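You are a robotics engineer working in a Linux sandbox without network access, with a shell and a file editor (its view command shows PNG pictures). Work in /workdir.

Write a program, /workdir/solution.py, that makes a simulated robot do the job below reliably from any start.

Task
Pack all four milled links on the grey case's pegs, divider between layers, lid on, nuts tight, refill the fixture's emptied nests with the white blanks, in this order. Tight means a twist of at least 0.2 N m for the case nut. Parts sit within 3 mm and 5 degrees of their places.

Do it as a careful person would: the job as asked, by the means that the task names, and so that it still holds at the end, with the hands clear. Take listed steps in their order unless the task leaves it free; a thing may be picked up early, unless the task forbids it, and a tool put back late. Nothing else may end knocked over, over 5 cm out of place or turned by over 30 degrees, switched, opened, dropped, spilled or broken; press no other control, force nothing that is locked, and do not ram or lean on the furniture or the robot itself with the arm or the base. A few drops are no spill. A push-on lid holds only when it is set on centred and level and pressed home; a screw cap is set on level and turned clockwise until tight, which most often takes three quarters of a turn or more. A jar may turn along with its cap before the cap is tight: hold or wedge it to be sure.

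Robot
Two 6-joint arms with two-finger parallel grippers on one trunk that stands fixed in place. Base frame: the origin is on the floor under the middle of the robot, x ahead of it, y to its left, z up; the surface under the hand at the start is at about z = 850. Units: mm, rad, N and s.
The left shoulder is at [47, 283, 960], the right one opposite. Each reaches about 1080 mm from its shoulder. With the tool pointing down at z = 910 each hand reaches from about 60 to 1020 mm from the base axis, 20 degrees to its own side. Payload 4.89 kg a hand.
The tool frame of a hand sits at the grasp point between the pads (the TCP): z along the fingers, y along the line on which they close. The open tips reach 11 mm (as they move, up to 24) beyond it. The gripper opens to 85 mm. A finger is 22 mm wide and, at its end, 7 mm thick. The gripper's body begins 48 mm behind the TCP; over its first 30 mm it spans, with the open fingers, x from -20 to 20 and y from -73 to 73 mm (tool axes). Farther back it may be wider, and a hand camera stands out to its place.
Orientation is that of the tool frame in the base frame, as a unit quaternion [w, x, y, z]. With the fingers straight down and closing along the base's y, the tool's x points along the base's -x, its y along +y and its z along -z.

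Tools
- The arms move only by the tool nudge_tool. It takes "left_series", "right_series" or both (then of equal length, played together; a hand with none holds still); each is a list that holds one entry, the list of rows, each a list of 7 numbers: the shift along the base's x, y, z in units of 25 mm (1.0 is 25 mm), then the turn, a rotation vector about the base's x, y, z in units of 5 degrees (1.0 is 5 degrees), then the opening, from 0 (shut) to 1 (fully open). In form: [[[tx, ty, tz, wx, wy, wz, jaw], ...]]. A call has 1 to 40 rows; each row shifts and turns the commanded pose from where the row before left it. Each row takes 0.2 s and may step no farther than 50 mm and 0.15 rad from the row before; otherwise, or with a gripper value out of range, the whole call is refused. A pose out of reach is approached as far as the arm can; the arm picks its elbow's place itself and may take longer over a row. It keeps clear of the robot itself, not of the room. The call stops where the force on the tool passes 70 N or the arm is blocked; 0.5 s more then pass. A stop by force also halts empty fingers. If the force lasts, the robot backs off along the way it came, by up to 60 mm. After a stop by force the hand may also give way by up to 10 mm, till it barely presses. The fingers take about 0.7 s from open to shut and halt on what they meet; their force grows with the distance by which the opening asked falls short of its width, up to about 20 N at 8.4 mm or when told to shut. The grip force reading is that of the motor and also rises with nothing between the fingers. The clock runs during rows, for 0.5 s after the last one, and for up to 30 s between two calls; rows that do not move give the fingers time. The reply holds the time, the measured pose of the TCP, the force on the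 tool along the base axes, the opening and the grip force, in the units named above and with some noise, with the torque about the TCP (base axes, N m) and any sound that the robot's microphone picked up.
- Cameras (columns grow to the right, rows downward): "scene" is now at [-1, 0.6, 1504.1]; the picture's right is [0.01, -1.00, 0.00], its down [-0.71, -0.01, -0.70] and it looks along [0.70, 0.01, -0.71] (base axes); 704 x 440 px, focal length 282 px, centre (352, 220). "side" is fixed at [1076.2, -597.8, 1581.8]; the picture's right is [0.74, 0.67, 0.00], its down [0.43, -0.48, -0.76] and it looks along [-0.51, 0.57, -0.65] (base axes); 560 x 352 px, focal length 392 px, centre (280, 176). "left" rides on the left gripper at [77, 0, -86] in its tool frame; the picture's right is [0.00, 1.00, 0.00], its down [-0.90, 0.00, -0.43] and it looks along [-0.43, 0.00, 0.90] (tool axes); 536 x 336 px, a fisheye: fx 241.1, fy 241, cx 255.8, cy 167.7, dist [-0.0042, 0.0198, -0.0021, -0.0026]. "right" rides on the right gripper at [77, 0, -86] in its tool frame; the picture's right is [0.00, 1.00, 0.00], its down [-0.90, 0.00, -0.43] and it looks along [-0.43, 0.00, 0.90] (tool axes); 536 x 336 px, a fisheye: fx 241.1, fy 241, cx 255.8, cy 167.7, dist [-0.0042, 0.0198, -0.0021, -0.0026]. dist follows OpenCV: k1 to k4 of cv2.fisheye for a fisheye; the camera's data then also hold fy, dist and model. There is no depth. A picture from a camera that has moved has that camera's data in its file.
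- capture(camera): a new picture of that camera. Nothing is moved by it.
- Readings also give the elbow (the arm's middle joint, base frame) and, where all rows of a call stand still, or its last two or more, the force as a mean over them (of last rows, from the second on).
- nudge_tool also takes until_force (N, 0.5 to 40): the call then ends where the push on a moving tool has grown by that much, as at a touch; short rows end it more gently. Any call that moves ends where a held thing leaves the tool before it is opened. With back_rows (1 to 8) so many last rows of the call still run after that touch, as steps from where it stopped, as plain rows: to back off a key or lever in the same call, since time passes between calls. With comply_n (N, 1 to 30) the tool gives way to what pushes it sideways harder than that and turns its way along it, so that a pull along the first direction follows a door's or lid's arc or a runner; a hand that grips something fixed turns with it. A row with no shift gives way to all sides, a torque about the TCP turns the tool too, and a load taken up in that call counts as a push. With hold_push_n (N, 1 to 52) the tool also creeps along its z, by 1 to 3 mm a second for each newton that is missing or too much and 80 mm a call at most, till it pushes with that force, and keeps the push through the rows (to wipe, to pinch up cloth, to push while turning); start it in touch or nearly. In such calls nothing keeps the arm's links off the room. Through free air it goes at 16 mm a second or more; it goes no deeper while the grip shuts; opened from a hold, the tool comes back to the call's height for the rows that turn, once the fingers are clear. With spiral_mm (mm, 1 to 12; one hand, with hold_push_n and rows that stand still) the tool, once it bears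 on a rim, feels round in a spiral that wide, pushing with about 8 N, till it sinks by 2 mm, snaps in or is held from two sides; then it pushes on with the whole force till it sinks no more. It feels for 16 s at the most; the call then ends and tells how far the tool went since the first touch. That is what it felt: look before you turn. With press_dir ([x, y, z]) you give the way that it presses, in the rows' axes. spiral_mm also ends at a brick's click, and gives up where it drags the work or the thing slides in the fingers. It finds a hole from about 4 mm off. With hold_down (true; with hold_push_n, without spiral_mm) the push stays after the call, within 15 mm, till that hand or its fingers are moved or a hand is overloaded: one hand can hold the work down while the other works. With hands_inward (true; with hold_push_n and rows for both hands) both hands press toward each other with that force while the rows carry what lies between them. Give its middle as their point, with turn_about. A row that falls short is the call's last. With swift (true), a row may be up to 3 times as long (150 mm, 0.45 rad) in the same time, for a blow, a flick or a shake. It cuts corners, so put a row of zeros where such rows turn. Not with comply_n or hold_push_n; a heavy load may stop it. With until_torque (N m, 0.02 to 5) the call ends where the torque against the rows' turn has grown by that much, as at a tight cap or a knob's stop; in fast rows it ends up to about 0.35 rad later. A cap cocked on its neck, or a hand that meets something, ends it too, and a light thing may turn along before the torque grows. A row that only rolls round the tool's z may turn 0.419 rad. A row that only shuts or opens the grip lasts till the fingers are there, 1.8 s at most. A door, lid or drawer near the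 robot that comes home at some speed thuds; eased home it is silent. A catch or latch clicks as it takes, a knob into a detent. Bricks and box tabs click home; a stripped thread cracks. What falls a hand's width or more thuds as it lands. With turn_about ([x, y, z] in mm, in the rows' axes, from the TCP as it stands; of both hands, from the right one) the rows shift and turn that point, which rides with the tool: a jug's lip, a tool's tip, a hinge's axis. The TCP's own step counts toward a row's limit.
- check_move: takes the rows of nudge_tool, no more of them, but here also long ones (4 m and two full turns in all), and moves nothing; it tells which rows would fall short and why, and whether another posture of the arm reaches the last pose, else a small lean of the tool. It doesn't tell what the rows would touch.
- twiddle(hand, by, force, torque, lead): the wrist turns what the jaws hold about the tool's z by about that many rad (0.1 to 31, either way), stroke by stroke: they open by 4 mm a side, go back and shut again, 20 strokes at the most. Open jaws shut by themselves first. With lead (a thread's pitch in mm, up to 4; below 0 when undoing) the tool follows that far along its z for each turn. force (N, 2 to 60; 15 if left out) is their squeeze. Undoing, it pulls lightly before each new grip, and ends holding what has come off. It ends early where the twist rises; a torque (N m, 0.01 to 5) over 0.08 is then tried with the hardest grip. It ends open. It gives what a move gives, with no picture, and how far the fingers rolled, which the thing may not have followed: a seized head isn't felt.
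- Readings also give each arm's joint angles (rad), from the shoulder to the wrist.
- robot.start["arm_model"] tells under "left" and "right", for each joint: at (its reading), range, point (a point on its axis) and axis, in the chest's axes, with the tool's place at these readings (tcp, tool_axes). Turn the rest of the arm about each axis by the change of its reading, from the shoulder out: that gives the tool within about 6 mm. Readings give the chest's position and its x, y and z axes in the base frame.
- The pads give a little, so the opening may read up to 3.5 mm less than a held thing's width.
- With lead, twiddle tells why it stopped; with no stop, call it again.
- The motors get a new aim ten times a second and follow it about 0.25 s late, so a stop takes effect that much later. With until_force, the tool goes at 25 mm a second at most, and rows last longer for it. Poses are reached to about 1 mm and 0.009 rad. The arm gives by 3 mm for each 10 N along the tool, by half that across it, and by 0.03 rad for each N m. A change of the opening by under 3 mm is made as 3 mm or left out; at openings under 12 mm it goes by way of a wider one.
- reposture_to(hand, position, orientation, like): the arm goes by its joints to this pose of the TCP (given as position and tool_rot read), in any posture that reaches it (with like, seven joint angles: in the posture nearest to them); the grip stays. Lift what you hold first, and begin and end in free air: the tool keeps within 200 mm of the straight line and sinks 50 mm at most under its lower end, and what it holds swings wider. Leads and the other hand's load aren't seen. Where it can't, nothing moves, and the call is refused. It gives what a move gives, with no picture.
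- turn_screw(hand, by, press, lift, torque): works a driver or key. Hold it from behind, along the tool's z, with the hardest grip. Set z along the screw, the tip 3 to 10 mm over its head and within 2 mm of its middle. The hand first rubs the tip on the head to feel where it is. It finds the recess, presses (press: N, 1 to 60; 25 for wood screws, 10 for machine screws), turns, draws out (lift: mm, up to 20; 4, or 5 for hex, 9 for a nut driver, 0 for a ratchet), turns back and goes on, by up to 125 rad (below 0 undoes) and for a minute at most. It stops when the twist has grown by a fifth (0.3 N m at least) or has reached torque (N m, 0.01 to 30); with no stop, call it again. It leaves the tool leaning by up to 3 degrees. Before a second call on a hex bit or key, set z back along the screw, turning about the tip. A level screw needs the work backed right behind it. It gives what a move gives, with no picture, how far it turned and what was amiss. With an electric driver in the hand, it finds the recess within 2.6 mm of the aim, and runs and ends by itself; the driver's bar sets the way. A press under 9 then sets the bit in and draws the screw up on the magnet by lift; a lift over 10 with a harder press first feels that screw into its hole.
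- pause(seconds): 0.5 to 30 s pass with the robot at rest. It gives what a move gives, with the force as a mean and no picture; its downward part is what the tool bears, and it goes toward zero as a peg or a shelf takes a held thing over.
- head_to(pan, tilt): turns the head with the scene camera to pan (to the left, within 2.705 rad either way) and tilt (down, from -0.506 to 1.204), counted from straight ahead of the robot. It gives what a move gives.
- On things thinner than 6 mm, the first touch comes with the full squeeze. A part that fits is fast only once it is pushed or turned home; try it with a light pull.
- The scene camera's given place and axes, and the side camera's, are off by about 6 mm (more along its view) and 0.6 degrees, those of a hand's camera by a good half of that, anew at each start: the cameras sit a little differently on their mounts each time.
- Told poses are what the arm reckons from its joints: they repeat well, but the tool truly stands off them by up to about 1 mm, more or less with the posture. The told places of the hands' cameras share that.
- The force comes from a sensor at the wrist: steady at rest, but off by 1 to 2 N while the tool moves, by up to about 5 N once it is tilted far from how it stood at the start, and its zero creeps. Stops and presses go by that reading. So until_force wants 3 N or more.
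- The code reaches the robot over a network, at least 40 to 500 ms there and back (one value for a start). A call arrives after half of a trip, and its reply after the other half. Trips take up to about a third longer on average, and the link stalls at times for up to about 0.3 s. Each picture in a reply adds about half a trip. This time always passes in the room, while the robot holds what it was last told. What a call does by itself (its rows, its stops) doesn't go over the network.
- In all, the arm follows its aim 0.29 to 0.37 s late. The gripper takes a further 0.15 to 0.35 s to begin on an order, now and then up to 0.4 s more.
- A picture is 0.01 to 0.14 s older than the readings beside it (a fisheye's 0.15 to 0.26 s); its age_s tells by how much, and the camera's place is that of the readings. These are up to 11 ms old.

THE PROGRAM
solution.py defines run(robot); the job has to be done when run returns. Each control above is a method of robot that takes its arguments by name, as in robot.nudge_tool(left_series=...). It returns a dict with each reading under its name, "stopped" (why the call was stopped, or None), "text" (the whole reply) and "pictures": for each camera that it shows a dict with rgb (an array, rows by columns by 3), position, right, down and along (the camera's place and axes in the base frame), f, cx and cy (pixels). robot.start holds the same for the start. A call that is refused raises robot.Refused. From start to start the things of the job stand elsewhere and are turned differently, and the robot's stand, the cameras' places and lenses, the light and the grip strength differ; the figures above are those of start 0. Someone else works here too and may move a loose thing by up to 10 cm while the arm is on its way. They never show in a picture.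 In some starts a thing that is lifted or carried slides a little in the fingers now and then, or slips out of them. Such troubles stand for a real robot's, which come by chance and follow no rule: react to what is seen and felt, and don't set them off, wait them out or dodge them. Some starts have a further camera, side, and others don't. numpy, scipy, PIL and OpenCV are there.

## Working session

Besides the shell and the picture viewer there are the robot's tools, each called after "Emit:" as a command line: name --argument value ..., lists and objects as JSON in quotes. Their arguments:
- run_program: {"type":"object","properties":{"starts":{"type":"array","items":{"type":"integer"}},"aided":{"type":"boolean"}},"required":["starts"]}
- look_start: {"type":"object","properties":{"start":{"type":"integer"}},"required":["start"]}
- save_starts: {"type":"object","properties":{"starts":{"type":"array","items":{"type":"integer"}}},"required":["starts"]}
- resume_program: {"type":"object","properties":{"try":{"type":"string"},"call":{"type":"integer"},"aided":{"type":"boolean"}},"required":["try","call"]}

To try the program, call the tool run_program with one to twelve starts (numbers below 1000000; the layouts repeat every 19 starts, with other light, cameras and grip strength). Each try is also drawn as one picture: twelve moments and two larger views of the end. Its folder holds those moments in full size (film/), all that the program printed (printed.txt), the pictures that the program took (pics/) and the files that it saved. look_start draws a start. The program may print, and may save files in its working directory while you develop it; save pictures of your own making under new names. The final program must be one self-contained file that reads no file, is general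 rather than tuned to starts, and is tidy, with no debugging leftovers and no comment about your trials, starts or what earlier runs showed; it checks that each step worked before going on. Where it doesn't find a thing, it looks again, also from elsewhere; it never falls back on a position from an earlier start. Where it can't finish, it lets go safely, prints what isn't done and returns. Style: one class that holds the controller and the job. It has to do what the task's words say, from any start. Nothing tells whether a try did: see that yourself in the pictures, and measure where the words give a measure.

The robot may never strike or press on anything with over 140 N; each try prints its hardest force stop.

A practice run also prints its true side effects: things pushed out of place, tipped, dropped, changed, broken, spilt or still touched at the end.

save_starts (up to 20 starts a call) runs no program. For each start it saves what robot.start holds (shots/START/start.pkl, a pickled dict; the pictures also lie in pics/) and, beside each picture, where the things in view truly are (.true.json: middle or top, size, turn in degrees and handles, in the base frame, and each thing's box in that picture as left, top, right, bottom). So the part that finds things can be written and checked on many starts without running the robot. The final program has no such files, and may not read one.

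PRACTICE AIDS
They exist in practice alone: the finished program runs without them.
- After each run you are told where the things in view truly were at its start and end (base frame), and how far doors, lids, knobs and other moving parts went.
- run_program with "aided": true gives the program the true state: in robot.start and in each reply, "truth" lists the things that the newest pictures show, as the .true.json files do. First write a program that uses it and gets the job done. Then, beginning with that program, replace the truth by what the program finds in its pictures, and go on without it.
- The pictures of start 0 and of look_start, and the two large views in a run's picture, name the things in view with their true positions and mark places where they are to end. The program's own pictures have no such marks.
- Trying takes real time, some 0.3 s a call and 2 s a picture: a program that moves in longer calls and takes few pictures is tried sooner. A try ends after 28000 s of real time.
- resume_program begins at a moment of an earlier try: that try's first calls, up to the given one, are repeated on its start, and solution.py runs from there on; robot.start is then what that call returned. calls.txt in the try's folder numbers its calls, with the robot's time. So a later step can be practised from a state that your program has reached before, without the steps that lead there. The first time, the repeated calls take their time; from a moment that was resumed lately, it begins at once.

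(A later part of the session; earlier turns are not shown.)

```bash
cd /workdir; ls; wc -l src/*; cat build.sh; cat src/1_head* src/2_arms*
```

```text
__pycache__
base.py
boxes.txt
build.sh
calL0.npy
chk.sh
crop.py
dev.py
e1.py
ed.py
exp1.py
exp2.py
exp3.py
exp4.py
exp5.py
exp6.py
exp7.py
exp8.py
final_v35.txt
geo.py
geo2.py
hz.py
kin.py
lay.py
lg.sh
lint.py
mk3.sh
mont.py
nutdata.pkl
pics
pm.py
res.py
rl.sh
runs
rv.py
shots
solution.py
src
src_v14
src_v21
src_v23
src_v27
src_v35
start0
t1.py
t10.py
t11.py
t12.py
t13.py
t14.py
t15.py
t16.py
t17.py
t18.py
t19.py
t2.py
t20.py
t21.py
t22.py
t23.py
t24.py
t25.py
t26.py
t27.py
t28.py
t28h.py
t29.py
t3.py
t30.py
t31.py
t32.py
t33.py
t34.py
t35.py
t36.py
t37.py
t38.pkl
t38.py
t39.py
t4.py
t40.py
t5.py
t6.py
t7.py
t8.py
t9.py
tq.py
v
vis.py
  307 src/1_head.py
  165 src/2_arms.py
  245 src/3_vision.py
  155 src/4_find.py
  180 src/5_handle.py
  237 src/6_rescue.py
   76 src/7_nuts.py
  197 src/8_job.py
 1562 total
#!/bin/bash
# build.sh [final]
cd /workdir
if [ "$1" = final ]; then cat src/[0-9]_*.py | grep -v '#DBG$' > solution.py; else cat src/[0-9]_*.py > solution.py; fi
python3 -m py_compile solution.py && wc -l solution.py
"""Packs the four milled links into their case, closes it and refills the fixture.

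Every part is found by matching a model of its edges to the hand cameras' pictures. Before a part
is set down, it and its place are measured in one and the same picture, so that the errors of arm
and camera cancel; the last millimetre is found by feel. Lengths are in mm and angles in degrees
unless a name says otherwise; poses are 4 x 4 matrices in the base frame. A part's own frame has
its origin in the middle of its underside and x along its length.
"""
import itertools
from types import SimpleNamespace

import cv2
import numpy as np
from scipy import fft, ndimage, optimize
from scipy.spatial.transform import Rotation

HANDS = ("left", "right")
SIDE = {"left": 1, "right": -1}
SHOULDER = {hand: (60.0, 420.0 * SIDE[hand], 960.0) for hand in HANDS}
PARKING = {hand: (330.0, 430.0 * SIDE[hand], 1080.0) for hand in HANDS}
OTHER = {"left": "right", "right": "left"}
ARM_LENGTH = 817.2
BENCH_Z = 850.0
FULL_OPENING = 85.3
SLIPPED = "left the tool"  # in the reason for a stop
UP = (0.0, 0.0, 1.0)
LEAN = 25.5  # of the tool, so that its camera looks straight down

# Points of the bench to look at, in this order, until a thing is found, and the headings and leans to look with.
LOOKOUTS = ((520, -200), (520, 200), (720, -380), (760, 0), (520, 0), (480, 400), (830, -80), (830, 140),
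            (700, -180), (450, -450), (330, -150), (330, 150))
STANCES = ((0, 10), (90, LEAN), (90, 35), (-90, LEAN), (-90, 45), (0, -10), (0, -25))

# The views from which a hand's camera is checked: heading, lean, distance and a shift to the side.
CHECK_VIEWS = ((0, 0, 235, 0), (0, 25, 215, 120), (0, 25, 215, -120),
               (-80, 28, 205, 0), (0, 25, 320, 0), (80, 28, 205, 0))

# Length, width and height of the parts, and of the other postures in which they can come to rest after a fall.
SIZE = {
    "link": (100, 32, 16), "blank": (100, 32, 16), "nut": (26, 26, 16), "divider": (134, 104, 3), "lid": (142, 112, 4),
    "bar on edge": (100, 16, 32), "link upside down": (100, 32, 16), "link on end": (16, 32, 100),
    "nut upside down": (26, 26, 16), "nut on edge": (16, 26, 26),
}
BARS, PLATES, ROUND = ("link", "blank"), ("divider", "lid"), ("nut", "nut upside down")
NUTS = (*ROUND, "nut on edge")
QUARTER_TURNED = {"link upside down": "link on end", "link on end": "link",
                  "nut upside down": "nut on edge", "nut on edge": "nut"}
GRIP_WIDTH = {**{kind: size[1] for kind, size in SIZE.items()}, "divider": 14, "lid": 60}
TIP_HEIGHT = {"link": 2, "blank": 2, "divider": 5, "lid": 6, "nut": 3,
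              "bar on edge": 18, "nut upside down": 2, "nut on edge": 8}
CASE_FLOOR, CASE_RIM, LID_TOP, STUD_TOP, STUD_X = 4.0, 43.0, 47.0, 59.0, 82.0
PEG_X, PEG_Y, PEG_HEIGHT, KNOB_Y = 29.0, 34.0, 7.0, 36.0
TRAY_FLOOR, LOOSE_TOP = 4.0, 22.0
NUT_PITCH, NUT_OPENING = 1.0, 37.0
NUT_DROP = 6.5  # how far a nut slides down its stud before the thread takes
TIGHT = 0.2  # N m
NEST_FLOOR, NEST_WALL, NEST_PITCH, FIXTURE_TOP = 77.0, 20.0, 356.0, 101.0
NESTS = ("right nest", "left nest")
GUARD_CORNER = (-180.0, 118.0, 313.0)  # from the left nest; the spindle's guard lies beyond it on all three axes
APRON, BENCH_FRONT = 490.0, 590.0  # from the nests to the middle of the bench's front strip, and to its edge
LARGE = ("divider", "lid", "case", "closed case", *NESTS)
NEST_GRIP = {"right nest": (90, 6.5), "left nest": (-90, -11.5)}  # the tool's heading; where the fingers fit in
STANDS_AT = {"link": TRAY_FLOOR, "right nest": NEST_FLOOR, "left nest": NEST_FLOOR}

# Solid pieces, each as two corners and its height over the bench: of half the case, of a nest, of the fixture.
CASE_BLOCKS = (((-71, 53), (71, 56), CASE_RIM), ((68, -56), (71, 56), CASE_RIM), ((68, -11), (93, 11), CASE_RIM))
NEST_BLOCKS = (((-52, -44), (-39, 53), 93), ((16, -52), (43, -26), 91), ((16, 9), (43, 35), 91),
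               ((43, -50), (75, 50), 93))
FIXTURE_BLOCKS = (((-24, -122), (90, 489), NEST_FLOOR), ((-26, -68), (86, -50), 97), ((-26, 406), (86, 424), 97),
                  ((-165, 78), (-98, 233), 83), ((-98, 64), (-49, 277), 89), ((-50, 72), (-24, 222), 97))

# Offsets to try where a part does not go in, in units of its play.
RING = [(0, 0), (1, 0), (-1, 0), (0.5, 0.9), (-0.5, -0.9), (-0.5, 0.9), (0.5, -0.9)]
PROBES = [(0, 0)] + RING + [(1.8 * x, 1.8 * y) for x, y in RING]

# How far a pose may stray from its first guess: shifts in mm, turns in degrees.
ON_BENCH = (20, 20, 0.15, 0.1, 0.1, 10)
RESTING = (20, 20, 1.0, 0.1, 0.1, 10)
CAMERA_UNCHECKED = (20, 20, 5.0, 1.0, 1.0, 10)
ON_UNKNOWN_LEVEL = (20, 20, 3.0, 0.1, 0.1, 10)
IN_HAND = (5, 5, 3.0, 1.5, 1.5, 5)
NOT_TIPPED = (5, 5, 0.3, 0.15, 0.15, 5)
SLID_DOWN = (0.3, 0.3, 6.0, 1.0, 1.0, 5)
FALLEN = (20, 20, 10.0, 8.0, 8.0, 10)

# Tilts, either way, that serve as further first guesses for a fallen part.
TIPS = ((20, 0, 0), (40, 0, 0), (0, 20, 0), (30, 12, 0), (30, -12, 0))

# Columns of an edge model, and the roles of its points: marks, such as holes, tell a part from what merely has its
# outline; details only help to place it. Points that face nowhere count only on the silhouette.
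POINT, TANGENT, FACING, BRIGHTER, ROLE = slice(0, 3), slice(3, 6), slice(6, 9), 9, 10
OUTLINE, MARK, DETAIL = 0, 1, 2


def frame(x=0.0, y=0.0, z=0.0, yaw=0.0):
    pose = turn((0, 0, yaw))
    pose[:3, 3] = x, y, z
    return pose


def turn(degrees):
    pose = np.eye(4)
    pose[:3, :3] = cv2.Rodrigues(np.radians(np.asarray(degrees, float)))[0]
    return pose


def small_move(six):
    pose = turn(six[3:])
    pose[:3, 3] = six[:3]
    return pose


def six_of(pose):
    return np.r_[pose[:3, 3], Rotation.from_matrix(pose[:3, :3]).as_rotvec(degrees=True)]


def shifted(pose, x=0.0, y=0.0, z=0.0):
    return frame(x, y, z) @ pose


def carried(pose, points):
    return np.asarray(points, float) @ pose[:3, :3].T + pose[:3, 3]


def yaw_of(pose):
    return float(np.degrees(np.arctan2(-pose[0, 1], pose[1, 1])))


def tilt_of(pose):
    return float(np.degrees(np.arccos(min(1.0, abs(pose[2, 2])))))


def levelled(pose):
    return frame(*pose[:3, 3], yaw_of(pose))


def apart(a, b):
    return float(np.linalg.norm(a[:2, 3] - b[:2, 3]))


def twist_between(a, b):
    """The turn about the vertical between two poses of a part whose ends are alike."""
    return (yaw_of(a) - yaw_of(b) + 90) % 180 - 90


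def coincide(pose, seat, tolerance):
    """Whether a part whose ends are alike lies at this seat."""
    angle = max(tilt_of(pose), abs(twist_between(pose, seat)))
    return apart(pose, seat) < tolerance and (pose - seat)[2, 3] < tolerance + 0.5 and angle < tolerance + 1


def tool_pose(x, y, z, yaw=0.0, lean=0.0):
    """The fingers point down; a lean brings the camera over them and the wrist the other way."""
    return frame(x, y, z, yaw) @ turn((0, 180 + lean, 0))


def poses_between(start, goal, step):
    """Evenly spaced poses that end at the goal; the turn about the vertical never goes round the back."""
    shift, swing = goal[:3, 3] - start[:3, 3], yaw_of(goal) - yaw_of(start)
    rest = six_of(frame(yaw=-swing) @ goal @ np.linalg.inv(start))[3:]
    count = int(np.ceil(max(1, np.linalg.norm(shift) / step, np.hypot(swing, np.linalg.norm(rest)) / 8)))
    upright = shifted(start, *-start[:3, 3])
    return [frame(*start[:3, 3] + shift * share, swing * share) @ turn(rest * share) @ upright
            for share in np.linspace(0, 1, count + 1)[1:]]


def approach(tool):
    """The pose from which the fingers come down around a part: above the grip, in the plane of their pads."""
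    up = UP - tool[2, 1] * tool[:3, 1]
    return shifted(tool, *28 * up / np.linalg.norm(up))


def tip_reach(width):
    """How far the fingertips reach beyond the TCP at this opening."""
    return float(np.interp(width, (13, 25, 32, 38, 51, 65, 85), (25, 24.6, 24, 23.4, 21.3, 18.3, 11.5)))


def brassiness(colours):
    """About 0.5 for brass and 0 for grey or orange."""
    red, green, blue = np.moveaxis(colours, -1, 0)
    return np.clip((green - blue) / (green + blue + 12), 0, 1) * (0.95 * green < red) * (red < 1.9 * green)


def box_corners(xs, ys, zs):
    return np.array(list(itertools.product(xs, ys, zs)), float)


def edge(a, b, z, brighter=1, role=OUTLINE, facing=UP, margin=0.0, step=4.0):
    """Points on a level edge; brighter tells whether its left side tends to be the brighter one."""
    a, b = np.array([*a, z], float), np.array([*b, z], float)
    length = np.linalg.norm(b - a)
    tangent = (b - a) / length
    count = max(2, round((length - 2 * margin) / step))
    along = margin + (np.arange(count) + 0.5) * (length - 2 * margin) / count
    return np.c_[a + along[:, None] * tangent, np.tile([*tangent, *facing, brighter, role], (count, 1))]


def rectangle(xs, ys, z, brighter=1, role=OUTLINE, margin=1.5, step=4.0, foot=False):
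    """The edges of a top face, or those at the foot of a block, which show from their own side."""
    (x0, x1), (y0, y1) = sorted(xs), sorted(ys)
    corners = [(x0, y0), (x1, y0), (x1, y1), (x0, y1), (x0, y0)]
    outward = [(0, -1, 0), (1, 0, 0), (0, 1, 0), (-1, 0, 0)]
    return np.vstack([edge(corners[i], corners[i + 1], z, brighter, role, outward[i] if foot else UP, margin, step)
                      for i in range(4)])


def circle(x, y, z, radius, brighter=1, role=OUTLINE, count=16, facing=(0.0, 1.0)):
    """Points on a level circle; facing tells from where they show, in parts outward and upward."""
    angle = np.linspace(0, 2 * np.pi, count, endpoint=False)
    cos, sin, one = np.cos(angle), np.sin(angle), np.ones(count)
    return np.c_[x + radius * cos, y + radius * sin, z * one, -sin, cos, 0 * one,
                 facing[0] * cos, facing[0] * sin, facing[1] * one, brighter * one, role * one]


def knurled_head(top, foot):
    """The rims, each as height and radius, where they outline a nut's head; the near top rim only glares."""
    return np.vstack([circle(0, 0, *top, count=36, facing=(-0.9, 0.35)), circle(0, 0, *foot, count=30, facing=(1, 0))])


def nut_on_edge():
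    """A nut that stands on its knurls, with its top toward -x."""
    pose = frame(8, 0, 13) @ turn((0, -90, 0))
    model = np.vstack([circle(0, 0, z, radius, 0, count=count, facing=(0, 0))
                       for z, radius, count in ((15.4, 13.0, 36), (5.9, 12.65, 36), (0.3, 6.5, 18))])
    model[:, POINT], model[:, TANGENT] = carried(pose, model[:, POINT]), model[:, TANGENT] @ pose[:3, :3].T
    return model


def eared_outline(z, ear_end):
    """The outline that case and lid share: a plate with an ear at each end."""
    plate = rectangle((-71, 71), (-56, 56), z, margin=7)
    ears = [rectangle((s * 66, s * ear_end), (-11, 11), z, margin=5, step=2.0) for s in (1, -1)]
    return np.vstack([plate[np.abs(plate[:, 1]) > 13]] + [e[np.abs(e[:, 0]) > 73] for e in ears])


def nest_model(out, plate_hole, blocks):
    """One end of the fixture, seen from the floor of its near nest; out is the way to that end."""
    plate_end = out * (plate_hole + 25)
    parts = [circle(x, out * plate_hole, 0.4, 4.5, -1, MARK) for x in (-0.7, 65.5)]
    parts += [circle(x, out * 59.05, 19.5, 5.9, -1, MARK) for x in (-7.7, 66.7)]
    parts += [edge((x, out * 78), (x, plate_end), 0.4, 0, margin=3) for x in (-24.4, 90.5)]
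    parts += [edge((-24.4, plate_end), (90.5, plate_end), 0.4, 0, margin=3),
              edge((-25.6, out * 67.9), (86, out * 67.9), 19.5, 0, margin=3),
              rectangle((-51.8, -39), (-43.6, 53.1), 15.7),
              rectangle((43, 75), (-50, 50), 16, 0)]
    parts += [circle(29.5, y, 14.2, 6.5, 0) for y in blocks]
    return np.vstack(parts)


def build_models():
    bar = [rectangle((-50, 50), (-16, 16), 16, step=3.0),
           rectangle((-50, 50), (-16, 16), 0, 0, DETAIL, step=6.0, foot=True)]
    pegs = list(itertools.product((PEG_X, -PEG_X), (PEG_Y, -PEG_Y)))
    return {
        "blank": np.vstack(bar),
        "link": np.vstack(bar[:1] + [circle(s * PEG_Y, 0, 16, 3.85, -1, MARK, 20) for s in (1, -1)]),
        "divider": np.vstack([rectangle((-67, 67), (-52, 52), 3, margin=5)]
                             + [circle(0, s * KNOB_Y, 20, 6.9, 0, DETAIL, 20) for s in (1, -1)]
                             + [circle(x, y, 10, 2.5, 0, DETAIL, 8) for x, y in pegs]),
        "lid": np.vstack([eared_outline(4, 94), rectangle((-30, 30), (-7, 7), 21, -1, DETAIL, 3, 6.0)]
                         + [circle(s * STUD_X, 0, 4, 3.4, -1, MARK) for s in (1, -1)]),
        "case": np.vstack([eared_outline(CASE_RIM, 93), rectangle((-68, 68), (-53, 53), CASE_RIM, -1, margin=5)]),
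        "closed case": np.vstack([eared_outline(LID_TOP, 94),
                                  rectangle((-30, 30), (-7, 7), CASE_RIM + 21, -1, OUTLINE, 3, 6.0)]),
        "nut": np.vstack([knurled_head((15.4, 13.0), (5.9, 12.65)), circle(0, 0, 16, 2.95, -1, MARK)]),
        "nut upside down": np.vstack([knurled_head((10.1, 12.65), (0.6, 13.0)), circle(0, 0, 16, 2.95, -1, MARK),
                                      circle(0, 0, 16, 6.5, 0, DETAIL)]),
        "nut on edge": nut_on_edge(),
        "bar on edge": np.vstack([rectangle((-50, 50), (-8, 8), 32, step=3.0),
                                  rectangle((-50, 50), (-8, 8), 0, 0, DETAIL, step=6.0, foot=True)]
                                 + [edge((s * 50, -s * 6), (s * 50, s * 6), 32, role=MARK, step=1.5) for s in (1, -1)]),
        "right nest": nest_model(-1, 96.6, (23.5, -36.5)),
        "left nest": nest_model(1, 107.5, (20, -42)),
    }


np.set_printoptions(suppress=True, linewidth=200)  #DBG
def trace(*a): print(*a, file=open("log.txt", "a"), flush=True)  #DBG
def show(f): return (f"<{f.kind} {show(f.pose)} sup {f.support:.2f} hol {f.marks:.2f} seen {f.seen:.2f} dbt {f.doubt:.2f}>" if hasattr(f, "kind") else "None" if f is None else "(%.1f %.1f %.1f y%.2f t%.2f)" % (*f[:3, 3], yaw_of(f), tilt_of(f)))  #DBG
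MODELS = build_models()
AROUND_BAR = rectangle((-60, 60), (-32, 32), 0)[:, POINT]
CAMERA_MOUNT = frame(77, 0, -86) @ turn((0, -LEAN, 0)) @ turn((0, 0, 90))
CAMERA_BODY = carried(CAMERA_MOUNT, box_corners((-25, 0, 25), (-20, 20), (-35, 5)))


class LinkPacker:
    """The controller and the job. A step that cannot go on raises RuntimeError."""

    def __init__(self, robot):
        self.robot = robot
        self.readings = dict(robot.start)
        self.aim = {hand: self.pose(hand) for hand in HANDS}
        self.jaw = {hand: 1.0 for hand in HANDS}
        self.parked = set()
        self.mount_error = {hand: np.eye(4) for hand in HANDS}
        self.bench = {hand: BENCH_Z for hand in HANDS}
        self.held = {hand: None for hand in HANDS}
        self.overviews = []
        self.first_views = []  # of the whole work area, before anything was moved
        self.case = None
        self.divider_in_case = frame(z=CASE_FLOOR + 16)
        self.nests = {}
        self.placed = []
        self.free_spots = []
        self.lost_at = None  # where the part at hand went astray
        self.laid_at = None  # where it was laid down again
        self.failed_grips = []

    # ------------------------------------------------------------------ arms

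    def pose(self, hand):
        pose = frame(*self.readings[hand + "_position"])
        pose[:3, :3] = Rotation.from_quat(np.roll(self.readings[hand + "_tool_rot"], -1)).as_matrix()
        return pose

    def width(self, hand):
        return self.readings[hand + "_gripper_width"]

    @staticmethod
    def wrist_joints(hand, tool):
        """The joint at the forearm's end and the one behind the tool, with the tool at this pose."""
        wrist, offset = carried(tool, (0, 0, -242.0)), 133.3 * SIDE[hand]
        x, y, _ = wrist - SHOULDER[hand]
        heading = np.arctan2(y, x) + np.arcsin(offset / max(np.hypot(x, y), 134.0))
        across = np.array([-np.sin(heading), np.cos(heading), 0.0])
        axis = np.cross(tool[:3, 2], across)
        return np.array([wrist + offset * across - 99.7 * axis / np.linalg.norm(axis), wrist])

    def spare_reach(self, hand, tool):
        """How much farther the arm could stretch with its tool at this pose."""
        return ARM_LENGTH - float(np.linalg.norm(self.wrist_joints(hand, tool)[0] - SHOULDER[hand]))

    def near_guard(self, hand, tool):
        """Whether the wrist would come close to the spindle's guard."""
        if not self.nests:
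            return False
        gaps = np.maximum(carried(self.nests["left nest"], GUARD_CORNER) - self.wrist_joints(hand, tool), 0)
        return np.linalg.norm(gaps, axis=1).min() < 85

    def near_parking(self, hand, tool):
        """Whether hand or forearm would come close to where the other hand parks."""
        ends = np.vstack([self.wrist_joints(hand, tool), tool[:3, 3], (tool @ CAMERA_MOUNT)[:3, 3]])
        arm = np.linspace(ends, SHOULDER[hand], 12)
        return np.linalg.norm((arm - PARKING[OTHER[hand]])[..., :2], axis=-1).min() < 165

    def barred(self, hand, tool):
        return self.near_guard(hand, tool) or self.near_parking(hand, tool)

    def within_reach(self, hand, tool):
        """The pose, taken aside as far as the other hand and the guard need and drawn back as far as the arm does."""
        poses = (shifted(tool, y=aside * SIDE[hand]) for aside in range(0, 600, 5))
        tool = next((pose for pose in poses if not self.near_parking(hand, pose)), tool)
        poses = (shifted(tool, y=-aside) for aside in range(0, 400, 5))
        tool = next((pose for pose in poses if not self.near_guard(hand, pose)), tool)
        poses = (shifted(tool, x=-back) for back in range(0, 200, 5))
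        return next((pose for pose in poses if self.spare_reach(hand, pose) > 8), tool)

    def move(self, hand, *goals, opening=None, step=45.0, still=0, **options):
        """Moves the tool through these poses and tells why it was stopped, or None."""
        if opening is not None:
            self.jaw[hand] = min(1.0, opening / FULL_OPENING)
        path = [self.aim[hand], *goals]
        poses = path[:1] + [pose for a, b in zip(path, path[1:]) for pose in poses_between(a, b, step)]
        poses += path[-1:] * still
        rows = [[*map(float, np.r_[(b - a)[:3, 3] / 25, six_of(b @ np.linalg.inv(a))[3:] / 5]), self.jaw[hand]]
                for a, b in zip(poses, poses[1:])]
        for first in range(0, len(rows), 40):
            self.readings.update(self.robot.nudge_tool(**{hand + "_series": [rows[first:first + 40]]}, **options))
            if self.readings["stopped"]:
                break
        stopped = self.readings["stopped"]
        drift = six_of(np.linalg.inv(path[-1]) @ self.pose(hand))
        lost_track = stopped or options.keys() & {"hold_push_n", "comply_n"} or np.abs(drift).max() > 3
        self.aim[hand] = self.pose(hand) if lost_track else path[-1] @ small_move(0.25 * drift)
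        if stopped or np.abs(drift).max() > 3: trace("   move", hand, show(path[-1]), "->", show(self.pose(hand)), self.readings[hand + "_wrist_force"], self.width(hand), (stopped or "")[:150])  #DBG
        if self.held[hand]:
            self.check_hold(hand)
        elif SLIPPED in (stopped or ""):  # late word of a slip that the opening has shown already
            return self.move(hand, *goals, step=step, still=still, **options)
        return stopped

    def set_opening(self, hand, opening):
        self.move(hand, opening=opening, still=1)

    def settle(self, hand, goal, tolerance):
        """The joints stop a little off their aim, differently each time: comes back until they are close."""
        for attempt in range(6):
            self.move(hand, shifted(goal, z=5) @ frame(1.5, 1.5, 0, 1.5), goal)
            miss = np.hypot(apart(self.pose(hand), goal), twist_between(self.pose(hand), goal))
            if miss < tolerance + 0.04 * attempt:
                break
        trace("   settle", attempt, round(miss, 2))  #DBG

    def obstacles(self):
        """Roomy boxes around the case, the fixture and its vise, each as pose, two corners and height."""
        if not self.nests:
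            return [(frame(), (-2000, -2000), (2000, 2000), FIXTURE_TOP)]
        nest = self.nests["right nest"]
        return [(self.case, (-71, -56), (71, 56), LID_TOP), (self.case, (-95, -13), (95, 13), CASE_RIM + 25),
                (nest, (-55, -122), (120, 490), FIXTURE_TOP), (nest, (-165, 64), (120, 277), FIXTURE_TOP)]

    def blocks(self):
        """Boxes that closely fit the case's walls, the fixture and the parts in their places."""
        if not self.nests:
            return []
        boxes = [(self.case @ frame(yaw=yaw), *box) for yaw in (0, 180) for box in CASE_BLOCKS]
        boxes += [(nest, *box) for nest in self.nests.values() for box in NEST_BLOCKS]
        boxes += [(self.nests["right nest"], *box) for box in FIXTURE_BLOCKS]
        for place in self.placed:
            seat, (length, width, height) = place.seat(), SIZE[place.kind]
            boxes.append((seat, (-length / 2, -width / 2), (length / 2, width / 2), seat[2, 3] - BENCH_Z + height))
        return boxes

    def depths(self, hand, points, boxes, floor=0.0, margin=0.0):
        """How deep these points lie under the tops of the boxes, or elsewhere under this height over the bench."""
        tops = np.full(len(points), floor)
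        for pose, low, high, top in boxes:
            local = carried(np.linalg.inv(pose), points)[:, :2]
            inside = np.all((local + margin > low) & (local - margin < high), axis=1)
            tops[inside] = np.maximum(tops[inside], top)
        return self.bench[hand] + tops - points[:, 2]

    def rise_needed(self, hand, tool):
        """How much higher the tool has to be for gripper, camera and load to clear all things."""
        held = self.held[hand]
        solids = self.gripper_solids(self.width(hand)) + [CAMERA_BODY]
        solids += self.part_solids(held.kind, held.grip) if held else self.gripper_solids(FULL_OPENING)
        points = carried(tool, np.vstack(solids))
        lever = abs(carried(np.linalg.inv(held.grip), (0, 0, 18))[0]) if held else 0.0
        sag = 3 * max(0.0, lever - 12)  # a bar that is held by one end may swing down
        return 14 + sag + self.depths(hand, points, self.obstacles(), LOOSE_TOP if held else STUD_TOP, 22).max()

    def raised(self, hand, tool):
        return shifted(tool, z=max(0.0, self.rise_needed(hand, tool)))

    def travel(self, hand, goal, opening=None):
        """Goes to the goal with the other arm out of the way."""
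        self.park(OTHER[hand])
        self.parked.discard(hand)
        self.fly(hand, goal, opening)

    def fly(self, hand, goal, opening=None):
        """Goes up, across and down to the goal; a load is carried gently and no higher than it has to be."""
        if self.barred(hand, goal):
            raise RuntimeError(f"the {hand} arm would come too close to the guard or the other hand")
        start, step = self.aim[hand], 25.0 if self.held[hand] else 45.0
        way = [self.within_reach(hand, pose) for pose in [start, *poses_between(start, goal, step - 1)]]
        heights = ndimage.maximum_filter1d([pose[2, 3] + self.rise_needed(hand, pose) for pose in way], 3)
        way = [self.within_reach(hand, shifted(pose, z=max(0.0, z - pose[2, 3]))) for pose, z in zip(way, heights)]
        stopped = way[0][2, 3] > start[2, 3] + 1 and self.move(hand, way[0], step=step)
        stopped = stopped or self.move(hand, *way[1:], goal, opening=opening, step=step, still=2)
        if stopped:
            nearest = np.argmin([np.linalg.norm((pose - self.pose(hand))[:3, 3]) for pose in (*way, goal)])
            self.move(hand, (start, *way)[nearest], step=15.0)
            raise RuntimeError(f"the {hand} arm was stopped on its way")
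        if np.linalg.norm(self.pose(hand)[:3, 3] - goal[:3, 3]) > 15:
            raise RuntimeError(f"the {hand} arm did not reach its goal")

    def park(self, hand):
        if hand not in self.parked:
            self.fly(hand, tool_pose(*PARKING[hand]), None if self.held[hand] else FULL_OPENING)
            self.parked.add(hand)

    def lower(self, hand, depth, force=4.0, step=4.0):
        """Lowers the tool by this much or until it touches, and tells whether it touched."""
        return bool(self.move(hand, shifted(self.aim[hand], z=-depth), step=step, until_force=force))

    def check_hold(self, hand):
        held = self.held[hand]
        if self.width(hand) < GRIP_WIDTH[held.kind] - 5 or SLIPPED in (self.readings["stopped"] or ""):
            self.held[hand], self.lost_at = None, self.pose(hand) @ held.grip
            raise RuntimeError(f"the {held.kind} slipped out of the fingers")
```

```bash
cd /workdir; cat src/3_vision*
```

```text
    # ------------------------------------------------------------------ pictures

    def look(self, hand):
        self.shots = getattr(self, "shots", 0) + 1; trace("   picture", self.shots, hand, show(self.pose(hand)), self.width(hand), "t", self.readings["t"])  #DBG
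        self.readings.update(self.robot.capture(camera=hand))
        return self.view_of(hand, self.readings["pictures"][hand], self.pose(hand), self.width(hand))

    def view_of(self, hand, picture, tool, width):
        """A picture with its camera's corrected pose and a map of the pixels that show the room."""
        told = np.eye(4)
        u, _, vt = np.linalg.svd(np.array([picture["right"], picture["down"], picture["along"]], float).T)
        told[:3, :3], told[:3, 3] = u @ vt, picture["position"]
        image = cv2.GaussianBlur(picture["rgb"].astype(np.float32), (0, 0), 0.7)
        view = SimpleNamespace(hand=hand, lens=picture, image=image, tool=tool, told=told,
                               camera=told @ self.mount_error[hand])
        rows, columns = np.indices(image.shape[:2])
        view.clear = np.hypot(columns - picture["cx"], rows - picture["cy"]) < 1.1 * picture["f"]
        view.clear[:3] = view.clear[-3:] = view.clear[:, :3] = view.clear[:, -3:] = False
        view = self.without(view, [carried(view.tool, solid) for solid in self.gripper_solids(width)])
        slope = np.linalg.norm(image[:, 2:] - image[:, :-2], axis=2)[view.clear[:, 1:-1]] / 2
        view.faint = float(np.clip(3.0 * np.percentile(slope, 30), 1.5, 5.0))
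        return view

    @staticmethod
    def gripper_solids(width):
        """Convex pieces that cover the gripper, in the tool frame."""
        half, tip = width / 2, tip_reach(width)
        elbow_y, elbow_z = np.interp(width, (0, 85), (54, 64)), np.interp(width, (0, 85), (-58, -84))
        slices = [
            ((11.5, half, half + 7.5, tip), (11.5, half, half + 14, tip - 38)),
            ((13, half, half + 15, tip - 38), (13, half + 1, half + 32, tip - 48), (13, half + 1, half + 32, tip - 57)),
            ((20, half + 1, half + 14, tip - 42), (20, 5, 21, -77)),
            ((14, half + 18, half + 32, tip - 51), (14, elbow_y - 12, elbow_y + 9, elbow_z)),
            ((22, 0, 42, -52), (38, 0, 42, -80)),
        ]
        return [np.vstack([box_corners((-x, 0, x), (side * y0, side * y1), (z,)) for x, y0, y1, z in piece])
                for piece in slices for side in (1, -1)]

    @staticmethod
    def part_solids(kind, pose):
        boxes = [SIZE[kind]] + ([(188, 22, 4), (60, 14, 22)] if kind == "lid" else [])
        spread = np.linspace(-0.5, 0.5, 5)
        return [carried(pose, box_corners(x * spread, y * spread, (0, z))) for x, y, z in boxes]

    def without(self, view, solids):
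        """The view with all that these convex solids hide left out."""
        hidden = np.zeros(view.clear.shape, np.uint8)
        for solid in solids:
            cv2.fillConvexPoly(hidden, cv2.convexHull(np.round(self.project(view, solid)).astype(np.int32)), 1)
        clear = view.clear & (cv2.dilate(hidden, np.ones((5, 5), np.uint8)) == 0)
        return SimpleNamespace(**{**vars(view), "clear": clear})

    @staticmethod
    def project(view, points):
        local = (points - view.camera[:3, 3]) @ view.camera[:3, :3]
        lens = view.lens
        radius = np.hypot(local[..., 0], local[..., 1]) + 1e-9
        angle = np.minimum(np.arctan2(radius, local[..., 2]), 1.45)
        scale = angle * np.polyval([*lens["dist"][::-1], 1.0], angle ** 2) / radius
        return local[..., :2] * scale[..., None] * (lens["f"], lens["fy"]) + (lens["cx"], lens["cy"])

    @staticmethod
    def shows(view, pixels):
        height, width = view.clear.shape
        columns, rows = np.moveaxis(np.round(pixels).astype(int), -1, 0)
        return view.clear[np.clip(rows, 0, height - 1), np.clip(columns, 0, width - 1)]

    def colours(self, view, pose, points):
        """The colours at those of a part's points that show."""
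        pixels = self.project(view, carried(pose, points))
        columns, rows = np.round(pixels[self.shows(view, pixels)]).astype(int).T
        return view.image[rows, columns] + 1.0

    def colour(self, view, pose, points):
        colours = self.colours(view, pose, points)
        return np.median(colours, axis=0) if len(colours) >= 3 else None

    # ------------------------------------------------------------------ edge models

    def visible_edges(self, view, model, pose):
        """The model's points that the camera can see; those that lie in the case may be behind its walls."""
        points = carried(pose, model[:, POINT])
        sight, pixels = view.camera[:3, 3] - points, self.project(view, points)
        seen = np.sum(sight * (model[:, FACING] @ pose[:3, :3].T), axis=1) > 0.15 * np.linalg.norm(sight, axis=1)
        if not model[:, FACING].any():
            seen[cv2.convexHull(pixels.astype(np.float32), returnPoints=False).ravel()] = True
        if self.case is not None:
            depth = self.case[2, 3] + CASE_RIM - points[:, 2]
            in_case, at_rim = (np.abs(carried(np.linalg.inv(self.case), spots)[:, :2])
                               for spots in (points, points + sight * (depth / sight[:, 2])[:, None]))
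            seen &= (depth < 6) | np.any(in_case > (72, 57), axis=1) | np.all(at_rim < (66.5, 51.5), axis=1)
        return model[seen & self.shows(view, pixels)]

    def measure_edges(self, view, model, pose, radius):
        """For each model point: the nearest fitting edge across it, its normal and a weight."""
        points = carried(pose, model[:, POINT])
        pixels = self.project(view, points)
        along = self.project(view, points + 0.1 * model[:, TANGENT] @ pose[:3, :3].T) - pixels
        along /= np.linalg.norm(along, axis=1, keepdims=True)
        normal = np.c_[along[:, 1], -along[:, 0]]
        steps = np.arange(-radius - 0.75, radius + 0.8, 0.25)
        profiles = []
        for aside in (-0.8, 0.0, 0.8):
            at = (pixels + aside * along)[:, None] + normal[:, None] * steps[:, None]
            profiles.append(cv2.remap(view.image, at.astype(np.float32), None, cv2.INTER_CUBIC))
        profile = sum(profiles) / 3
        slope, steps = profile[:, 4:] - profile[:, :-4], steps[2:-2]
        strength = np.linalg.norm(slope, axis=2)
        crosswise = np.linalg.norm(profiles[2] - profiles[0], axis=2)[:, 2:-2] / 1.6
        merit = np.sqrt(strength) * np.exp(-0.5 * (steps / (0.6 * radius)) ** 2)
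        merit *= np.where(slope.sum(axis=2) * model[:, BRIGHTER, None] < 0, 0.5, 1.0)
        merit *= (strength > view.faint) & (crosswise < 0.6 * strength)
        merit = merit[:, 1:-1] * ((strength[:, 1:-1] >= strength[:, :-2]) & (strength[:, 1:-1] > strength[:, 2:]))
        index, best = np.arange(len(points)), merit.argmax(axis=1) + 1
        before, peak, after = (strength[index, best + k] for k in (-1, 0, 1))
        offset = steps[best] + 0.125 * np.clip((before - after) / np.minimum(before - 2 * peak + after, -1e-6), -1, 1)
        weight = (merit.max(axis=1) > 0) * np.minimum(1.0, peak / (4 * view.faint))
        return pixels + normal * offset[:, None], normal, weight

    def fit(self, views, kind, guess, freedom=RESTING, radii=(5, 3.5, 2.5, 1.5, 1.5)):
        """Refines a part's pose on the edges in these views and tells how well the result is borne out."""
        pose, whole = guess, MODELS[kind]
        stiffness = np.diag(1.0 / np.square(freedom))
        if kind in ROUND:
            stiffness[5, 5] = 100.0
        for radius in radii:
            shown = [(view, self.visible_edges(view, whole, pose)) for view in views]
            if min(len(model) for _, model in shown) < 12:
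                return SimpleNamespace(kind=kind, pose=guess, support=0.0, marks=0.0, seen=0.0, doubt=np.inf)
            measured = [self.measure_edges(view, model, pose, radius) for view, model in shown]
            found, normal, weight = map(np.concatenate, zip(*measured))

            def misses(trial):
                pixels = np.vstack([self.project(view, carried(trial, model[:, POINT])) for view, model in shown])
                return np.sum((pixels - found) * normal, axis=1)

            miss = misses(pose)
            jacobian = np.stack([(misses(pose @ small_move(0.01 * unit)) - miss) / 0.01 for unit in np.eye(6)], axis=1)
            for _ in range(4):
                trust = weight / (1 + (4 * miss / radius) ** 2) / 0.5 ** 2
                information = jacobian.T @ (jacobian * trust[:, None]) + stiffness
                pull = jacobian.T @ (trust * miss) + stiffness @ six_of(np.linalg.inv(guess) @ pose)
                pose = pose @ small_move(-np.linalg.solve(information, pull))
                miss = misses(pose)
        matched = (weight > 0) & (np.abs(miss) < 0.9)
        roles = np.concatenate([model[:, ROLE] for _, model in shown])
        main, marks = roles != DETAIL, roles == MARK
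        spread = np.sqrt(np.diag(np.linalg.inv(information)))
        return SimpleNamespace(
            kind=kind, pose=pose,
            support=matched[main].sum() / max(main.sum(), 1),
            marks=matched[marks].sum() / max(marks.sum(), 1),
            seen=main.sum() / np.sum(whole[:, ROLE] != DETAIL) / len(views),
            doubt=float(max(spread[0], spread[1], spread[5])))

    def edge_directions(self, view, xs, ys, z):
        """Edge directions on a level plane, as complex numbers of twice their angle."""
        points = np.stack(np.broadcast_arrays(xs[:, None], ys[None, :], z), axis=-1)
        pixels = self.project(view, points)
        pixels_per_cell = (xs[1] - xs[0]) * view.lens["f"] / np.linalg.norm(points - view.camera[:3, 3], axis=-1)
        plan = cv2.remap(view.image, pixels.astype(np.float32), None, cv2.INTER_LINEAR)
        slope = cv2.Sobel(plan, cv2.CV_32F, 0, 1, scale=1 / 8) + 1j * cv2.Sobel(plan, cv2.CV_32F, 1, 0, scale=1 / 8)
        energy = np.sum(np.abs(slope) ** 2, axis=2) + (1.5 * view.faint * pixels_per_cell) ** 2
        return (np.sum(slope ** 2, axis=2) / energy * self.shows(view, pixels)).astype(np.complex64)

    def candidates(self, view, kind, centre, reach, swing, cell, count):
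        """The level poses around centre at which the part's outline matches the picture best."""
        model = MODELS[kind][MODELS[kind][:, ROLE] != DETAIL]
        radius = np.hypot(model[:, 0], model[:, 1]).max()
        size = fft.next_fast_len(int(2 * (reach + radius) / cell) + 4)
        offsets = (np.arange(size) - size // 2) * cell
        xs, ys = centre[0, 3] + offsets, centre[1, 3] + offsets
        levels = np.round(model[:, 2] / 8)
        layers = [(model[levels == level], fft.fft2(self.edge_directions(
            view, xs, ys, centre[2, 3] + model[levels == level, 2].mean()))) for level in np.unique(levels)]
        steps = 0 if kind == "nut" else int(np.ceil(swing / np.degrees(1.8 * cell / radius)))
        best, best_yaw = np.full((size, size), -1.0), np.zeros((size, size))
        for yaw in yaw_of(centre) + np.linspace(-swing, swing, 2 * steps + 1) * (steps > 0):
            spin, product = np.exp(1j * np.radians(yaw)), 0
            for points, spectrum in layers:
                at = (points[:, 0] + 1j * points[:, 1]) * spin / cell
                template = np.zeros((size, size), np.complex64)
                np.add.at(template, (np.round(at.real).astype(int), np.round(at.imag).astype(int)),
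                          -((points[:, 3] + 1j * points[:, 4]) * spin) ** 2)
                product = product + spectrum * np.conj(fft.fft2(template))
            score = fft.ifft2(product).real / len(model)
            best_yaw[score > best] = yaw
            best = np.maximum(best, score)
        best[np.maximum.outer(np.abs(offsets), np.abs(offsets)) > reach] = -1
        rows, columns = np.nonzero((best == ndimage.maximum_filter(best, int(8 / cell) | 1)) & (best > 0.08))
        order = np.argsort(-best[rows, columns])[:count]
        return [frame(xs[i], ys[j], centre[2, 3], best_yaw[i, j]) for i, j in zip(rows[order], columns[order])]

    def looks_right(self, view, found):
        """Whether colours and marks agree with the kind of part that was matched."""
        kind, pose = found.kind, found.pose
        if kind in ("link", "bar on edge"):
            return found.marks > (0.45 if kind == "link" else 0.65)
        if kind not in ("nut", "blank", *PLATES):
            return True
        length, width, height = SIZE[kind]
        spread, inset = np.array((-0.35, -0.2, 0.2, 0.35)), 0.9 if kind == "nut" else 1.0
        top = self.colour(view, pose, box_corners(length * spread * inset, width * spread, (height,)))
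        if top is None:
            return False
        red, green, blue = top
        if kind == "divider":
            return red > 1.4 * green and red > 2.0 * blue
        if kind == "nut":
            return found.marks > 0.3 and brassiness(top) > 0.2
        if kind == "lid":
            handle = self.colour(view, pose, box_corners((-20, -10, 0, 10, 20), (-2, 2), (20,)))
            return red < 1.5 * green and (handle is None or handle.sum() < 0.8 * top.sum())
        around = self.colours(view, pose, AROUND_BAR)
        if len(around) < 10 or np.mean(around[:, 2] / around[:, 0] > 1.35 * blue / red) > 0.6:
            return False  # the blanks in the blue tray are of aluminium
        marks = self.fit([view], "link", pose, (0.05,) * 6, radii=(1.5,)).marks
        return marks < 0.45 and red < 1.5 * blue and top.sum() > 1.15 * np.percentile(around.sum(axis=1), 40)

    def stands_out(self, view, pose):
        """Whether the match of a white blank is brighter all over than most of what lies around it."""
        top = self.colours(view, pose, box_corners(np.linspace(-40, 40, 9), (-9, 0, 9), (SIZE["blank"][2],)))
        around = self.colours(view, pose, AROUND_BAR)
        return len(top) > 0 and np.percentile(top.sum(axis=1), 15) > 1.3 * np.percentile(around.sum(axis=1), 60)

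    def search(self, view, kind, centre, reach, swing=90.0, freedom=RESTING, count=8):
        """All parts of this kind within reach of centre, the best matched first."""
        distance = np.linalg.norm(view.camera[:3, 3] - centre[:3, 3])
        cell = float(np.clip(max(distance / 170, reach / 200), 1.0, 2.2))
        guesses = self.candidates(view, kind, centre, reach, swing, cell, count)
        if freedom == FALLEN:
            top = frame(z=SIZE[kind][2])
            guesses += [guess @ top @ turn(way * np.array(tip)) @ np.linalg.inv(top)
                        for guess in guesses[:3] for tip in TIPS for way in (1, -1)]
        results = [self.fit([view], kind, guess, freedom) for guess in (centre, *guesses)]
        return self.ranked(found for found in results if found.support > 0.55 and found.seen > 0.3
                           and found.doubt < 4 and self.looks_right(view, found))

    @staticmethod
    def ranked(results):
        """The matches from the best down, each thing only once."""
        results = sorted(results, key=lambda found: -(found.support - 0.3) * np.sqrt(found.seen))
        return [a for i, a in enumerate(results)
                if all(apart(a.pose, b.pose) > (80 if a.kind in LARGE else 20) for b in results[:i])]
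```

```bash
cd /workdir; cat src/4_find*
```

```text
    # ------------------------------------------------------------------ finding things

    @staticmethod
    def viewpoint(place, distance, yaw=0.0, lean=LEAN):
        """The tool pose from which the camera looks at the place from this far away."""
        tool = tool_pose(0, 0, 0, yaw, lean)
        return shifted(tool, *place[:3, 3] - carried(tool @ CAMERA_MOUNT, (0, 0, distance)))

    @staticmethod
    def nearer_hand(place):
        return HANDS[int(place[1, 3] < -50 - 0.4 * max(0, place[0, 3] - 750))]

    def look_over(self, place, distance, hand=None, aside=(0, 0)):
        """Looks down at a place, in the first stance that the arm reaches well, or else from as near as it gets."""
        hand = hand or self.nearer_hand(place)
        poses = [self.raised(hand, self.viewpoint(place, distance, yaw * SIDE[hand], lean) @ frame(*aside))
                 for yaw, lean in STANCES]
        pose = max(poses, key=lambda pose: min(self.spare_reach(hand, pose), 15) - 300 * self.barred(hand, pose))
        self.travel(hand, self.within_reach(hand, pose), FULL_OPENING)
        return self.look(hand)

    def survey(self, x, y):
        view = self.look_over(frame(x, y, BENCH_Z), 340)
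        view.centre, view.disturbed = (x, y), []
        view.shot = self.shots  #DBG
        self.overviews.append(view)
        return view

    def sightings(self, kind, views):
        """What these overviews show of one kind of thing, the best matched first."""
        results = []
        for view in views:
            view.camera = view.told @ self.mount_error[view.hand]
            centre = frame(*view.centre, self.bench[view.hand] + STANDS_AT.get(kind, 0))
            swing, count = 8 if kind in NESTS else 90, 30 if kind in ("nut", "blank") else 10
            for found in self.search(view, kind, centre, 280, swing, ON_UNKNOWN_LEVEL, count):
                if kind == "blank" and not self.stands_out(view, found.pose):
                    continue
                untouched = all(apart(found.pose, pose) > 20 for _, pose in view.disturbed)
                if kind not in SIZE or untouched and self.is_loose(kind, found.pose) and self.rests(view.hand, found):
                    results.append(found)
        trace("  sightings", *map(show, self.ranked(results)))  #DBG
        return self.ranked(results)

    def hints(self, kind, tried):
        """Yields where a thing seems to be, each spot twice at most: from the pictures at hand, then from new ones."""
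        for lookout in (None, *LOOKOUTS):
            for found in self.sightings(kind, [self.survey(*lookout)] if lookout else self.overviews)[:3]:
                if sum(apart(found.pose, pose) < 15 for pose in tried) < 2:
                    tried.append(found.pose)
                    yield found.pose

    def is_loose(self, kind, pose):
        """Whether this is on the bench, and neither in its place nor an aluminium blank in a tray or a rear nest."""
        if self.nests and (self.nests["right nest"] - pose)[0, 3] > BENCH_FRONT:
            return False
        if kind == "blank":
            x, y, _ = pose[:3, 3] - self.nests["right nest"][:3, 3]
            if x > -215 and y < -200 or any(apart(pose, nest @ frame(x=59)) < 15 for nest in self.nests.values()):
                return False
        return all(kind != place.kind or np.linalg.norm((pose - place.seat())[:3, 3]) > 11 for place in self.placed)

    def rests(self, hand, found):
        """Whether a match lies as a real part would: neither sunk into the things around nor floating over them."""
        (length, width, height), spread = SIZE[found.kind], np.linspace(-0.4, 0.4, 7)
        core = carried(found.pose, box_corners(length * spread, width * spread, (height / 2,)))
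        hull = np.vstack(self.part_solids(found.kind, found.pose))
        return (np.mean(self.depths(hand, core, self.blocks()) > 4) < 0.5
                and self.depths(hand, hull, self.obstacles(), LOOSE_TOP, 8).max() > -10)

    def clutter(self, spot):
        """The share of sharp edges that the first overviews show on the bench around this spot."""
        patch = box_corners(np.arange(-80, 100, 3), np.arange(-130, 130, 3), (0,))
        edges = [SimpleNamespace(**{**vars(view), "image": ndimage.morphological_gradient(view.image.mean(axis=2), 3)})
                 for view in self.first_views[:2]]
        return np.mean(np.concatenate([self.colours(view, frame(*spot, BENCH_Z), patch) for view in edges]) > 30)

    def calibrate(self, hand):
        """Finds how the hand's camera sits on its mount, and the bench's height, from views of a plate."""
        for kind in ("lid", "divider")[::-SIDE[hand]]:
            for hint in self.hints(kind, []):
                views = self.views_around(hand, kind, hint)
                if views and self.adjust_mount(hand, kind, views):
                    return
        raise RuntimeError(f"no plate was found to check the {hand} camera on")

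    def views_around(self, hand, kind, pose):
        """Pictures of a part from several sides, each with the part's pose in it; begins anew if that moves."""
        views = []
        for _ in range(14):
            yaw, lean, distance, aside = CHECK_VIEWS[len(views)]
            tool = self.viewpoint(pose, distance, yaw * SIDE[hand], lean) @ frame(y=aside)
            self.travel(hand, self.within_reach(hand, tool), FULL_OPENING)
            view = self.look(hand)
            results = self.search(view, kind, pose, 130, freedom=CAMERA_UNCHECKED)
            results = [found for found in results if found.support > 0.75]
            trace("  calibration view", *map(show, results))  #DBG
            if not results:
                return None
            turned = results[0].pose @ frame(yaw=180 * (abs(six_of(np.linalg.inv(pose) @ results[0].pose)[5]) > 90))
            if apart(turned, pose) > (22 if views else 40):
                views = []
            else:
                views.append((view, turned))
            pose = levelled(turned)
            if len(views) == len(CHECK_VIEWS):
                return views
        return None

    def adjust_mount(self, hand, kind, views):
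        first = levelled(views[0][1])

        def unpack(values):
            return small_move(values[:6]), shifted(first, *values[6:9]) @ frame(yaw=values[9])

        def misses(values):
            mount_error, part = unpack(values)
            terms = [values[:6] / (3, 3, 3, 0.4, 0.4, 0.4)]
            for view, model, (found, normal, weight) in measurements:
                view.camera = view.told @ mount_error
                pixels = self.project(view, carried(part, model[:, POINT]))
                terms.append(np.sum((pixels - found) * normal, axis=1) * np.sqrt(weight) / 0.4)
            return np.concatenate(terms)

        measurements = []
        for view, pose in views:
            model = self.visible_edges(view, MODELS[kind][MODELS[kind][:, ROLE] != DETAIL], pose)
            measurements.append((view, model, self.measure_edges(view, model, pose, 1.5)))
        result = optimize.least_squares(misses, np.zeros(10), loss="soft_l1")
        trace("calibrate", hand, kind, result.x.round(2), show(unpack(result.x)[1]), "miss80", round(np.percentile(np.abs(result.fun), 80), 3))  #DBG
        if np.percentile(np.abs(result.fun), 80) > 1.5:
            return False
        self.mount_error[hand], part = unpack(result.x)
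        self.bench[hand] = part[2, 3]
        return True

    def find_fixed(self, kind):
        """Finds the case or a nest and makes sure of it from close by."""
        for hint in self.hints(kind, []):
            view = self.look_over(hint, 260 if kind == "case" else 200, "left" if kind in NESTS else None)
            found = self.find_near(view, kind, hint)
            if found and found.support > 0.75 and found.seen > 0.6:
                return found.pose
        raise RuntimeError(f"the {kind} was not found")

    def find_near(self, view, kind, last):
        """The case or a nest in this view, at the pose where it was last seen or, if plainly seen, around it."""
        guess = frame(*last[:2, 3], self.bench[view.hand] + STANDS_AT.get(kind, 0), yaw_of(last))
        for reach, swing, seen in ((8, 3, 0.3), (130, 8 if kind in NESTS else 45, 0.5)):
            for found in self.search(view, kind, guess, reach, swing, count=4):
                trace("  near", show(found))  #DBG
                if found.support > 0.65 and found.seen > seen and found.doubt < 0.5:
                    return found
        return None
```

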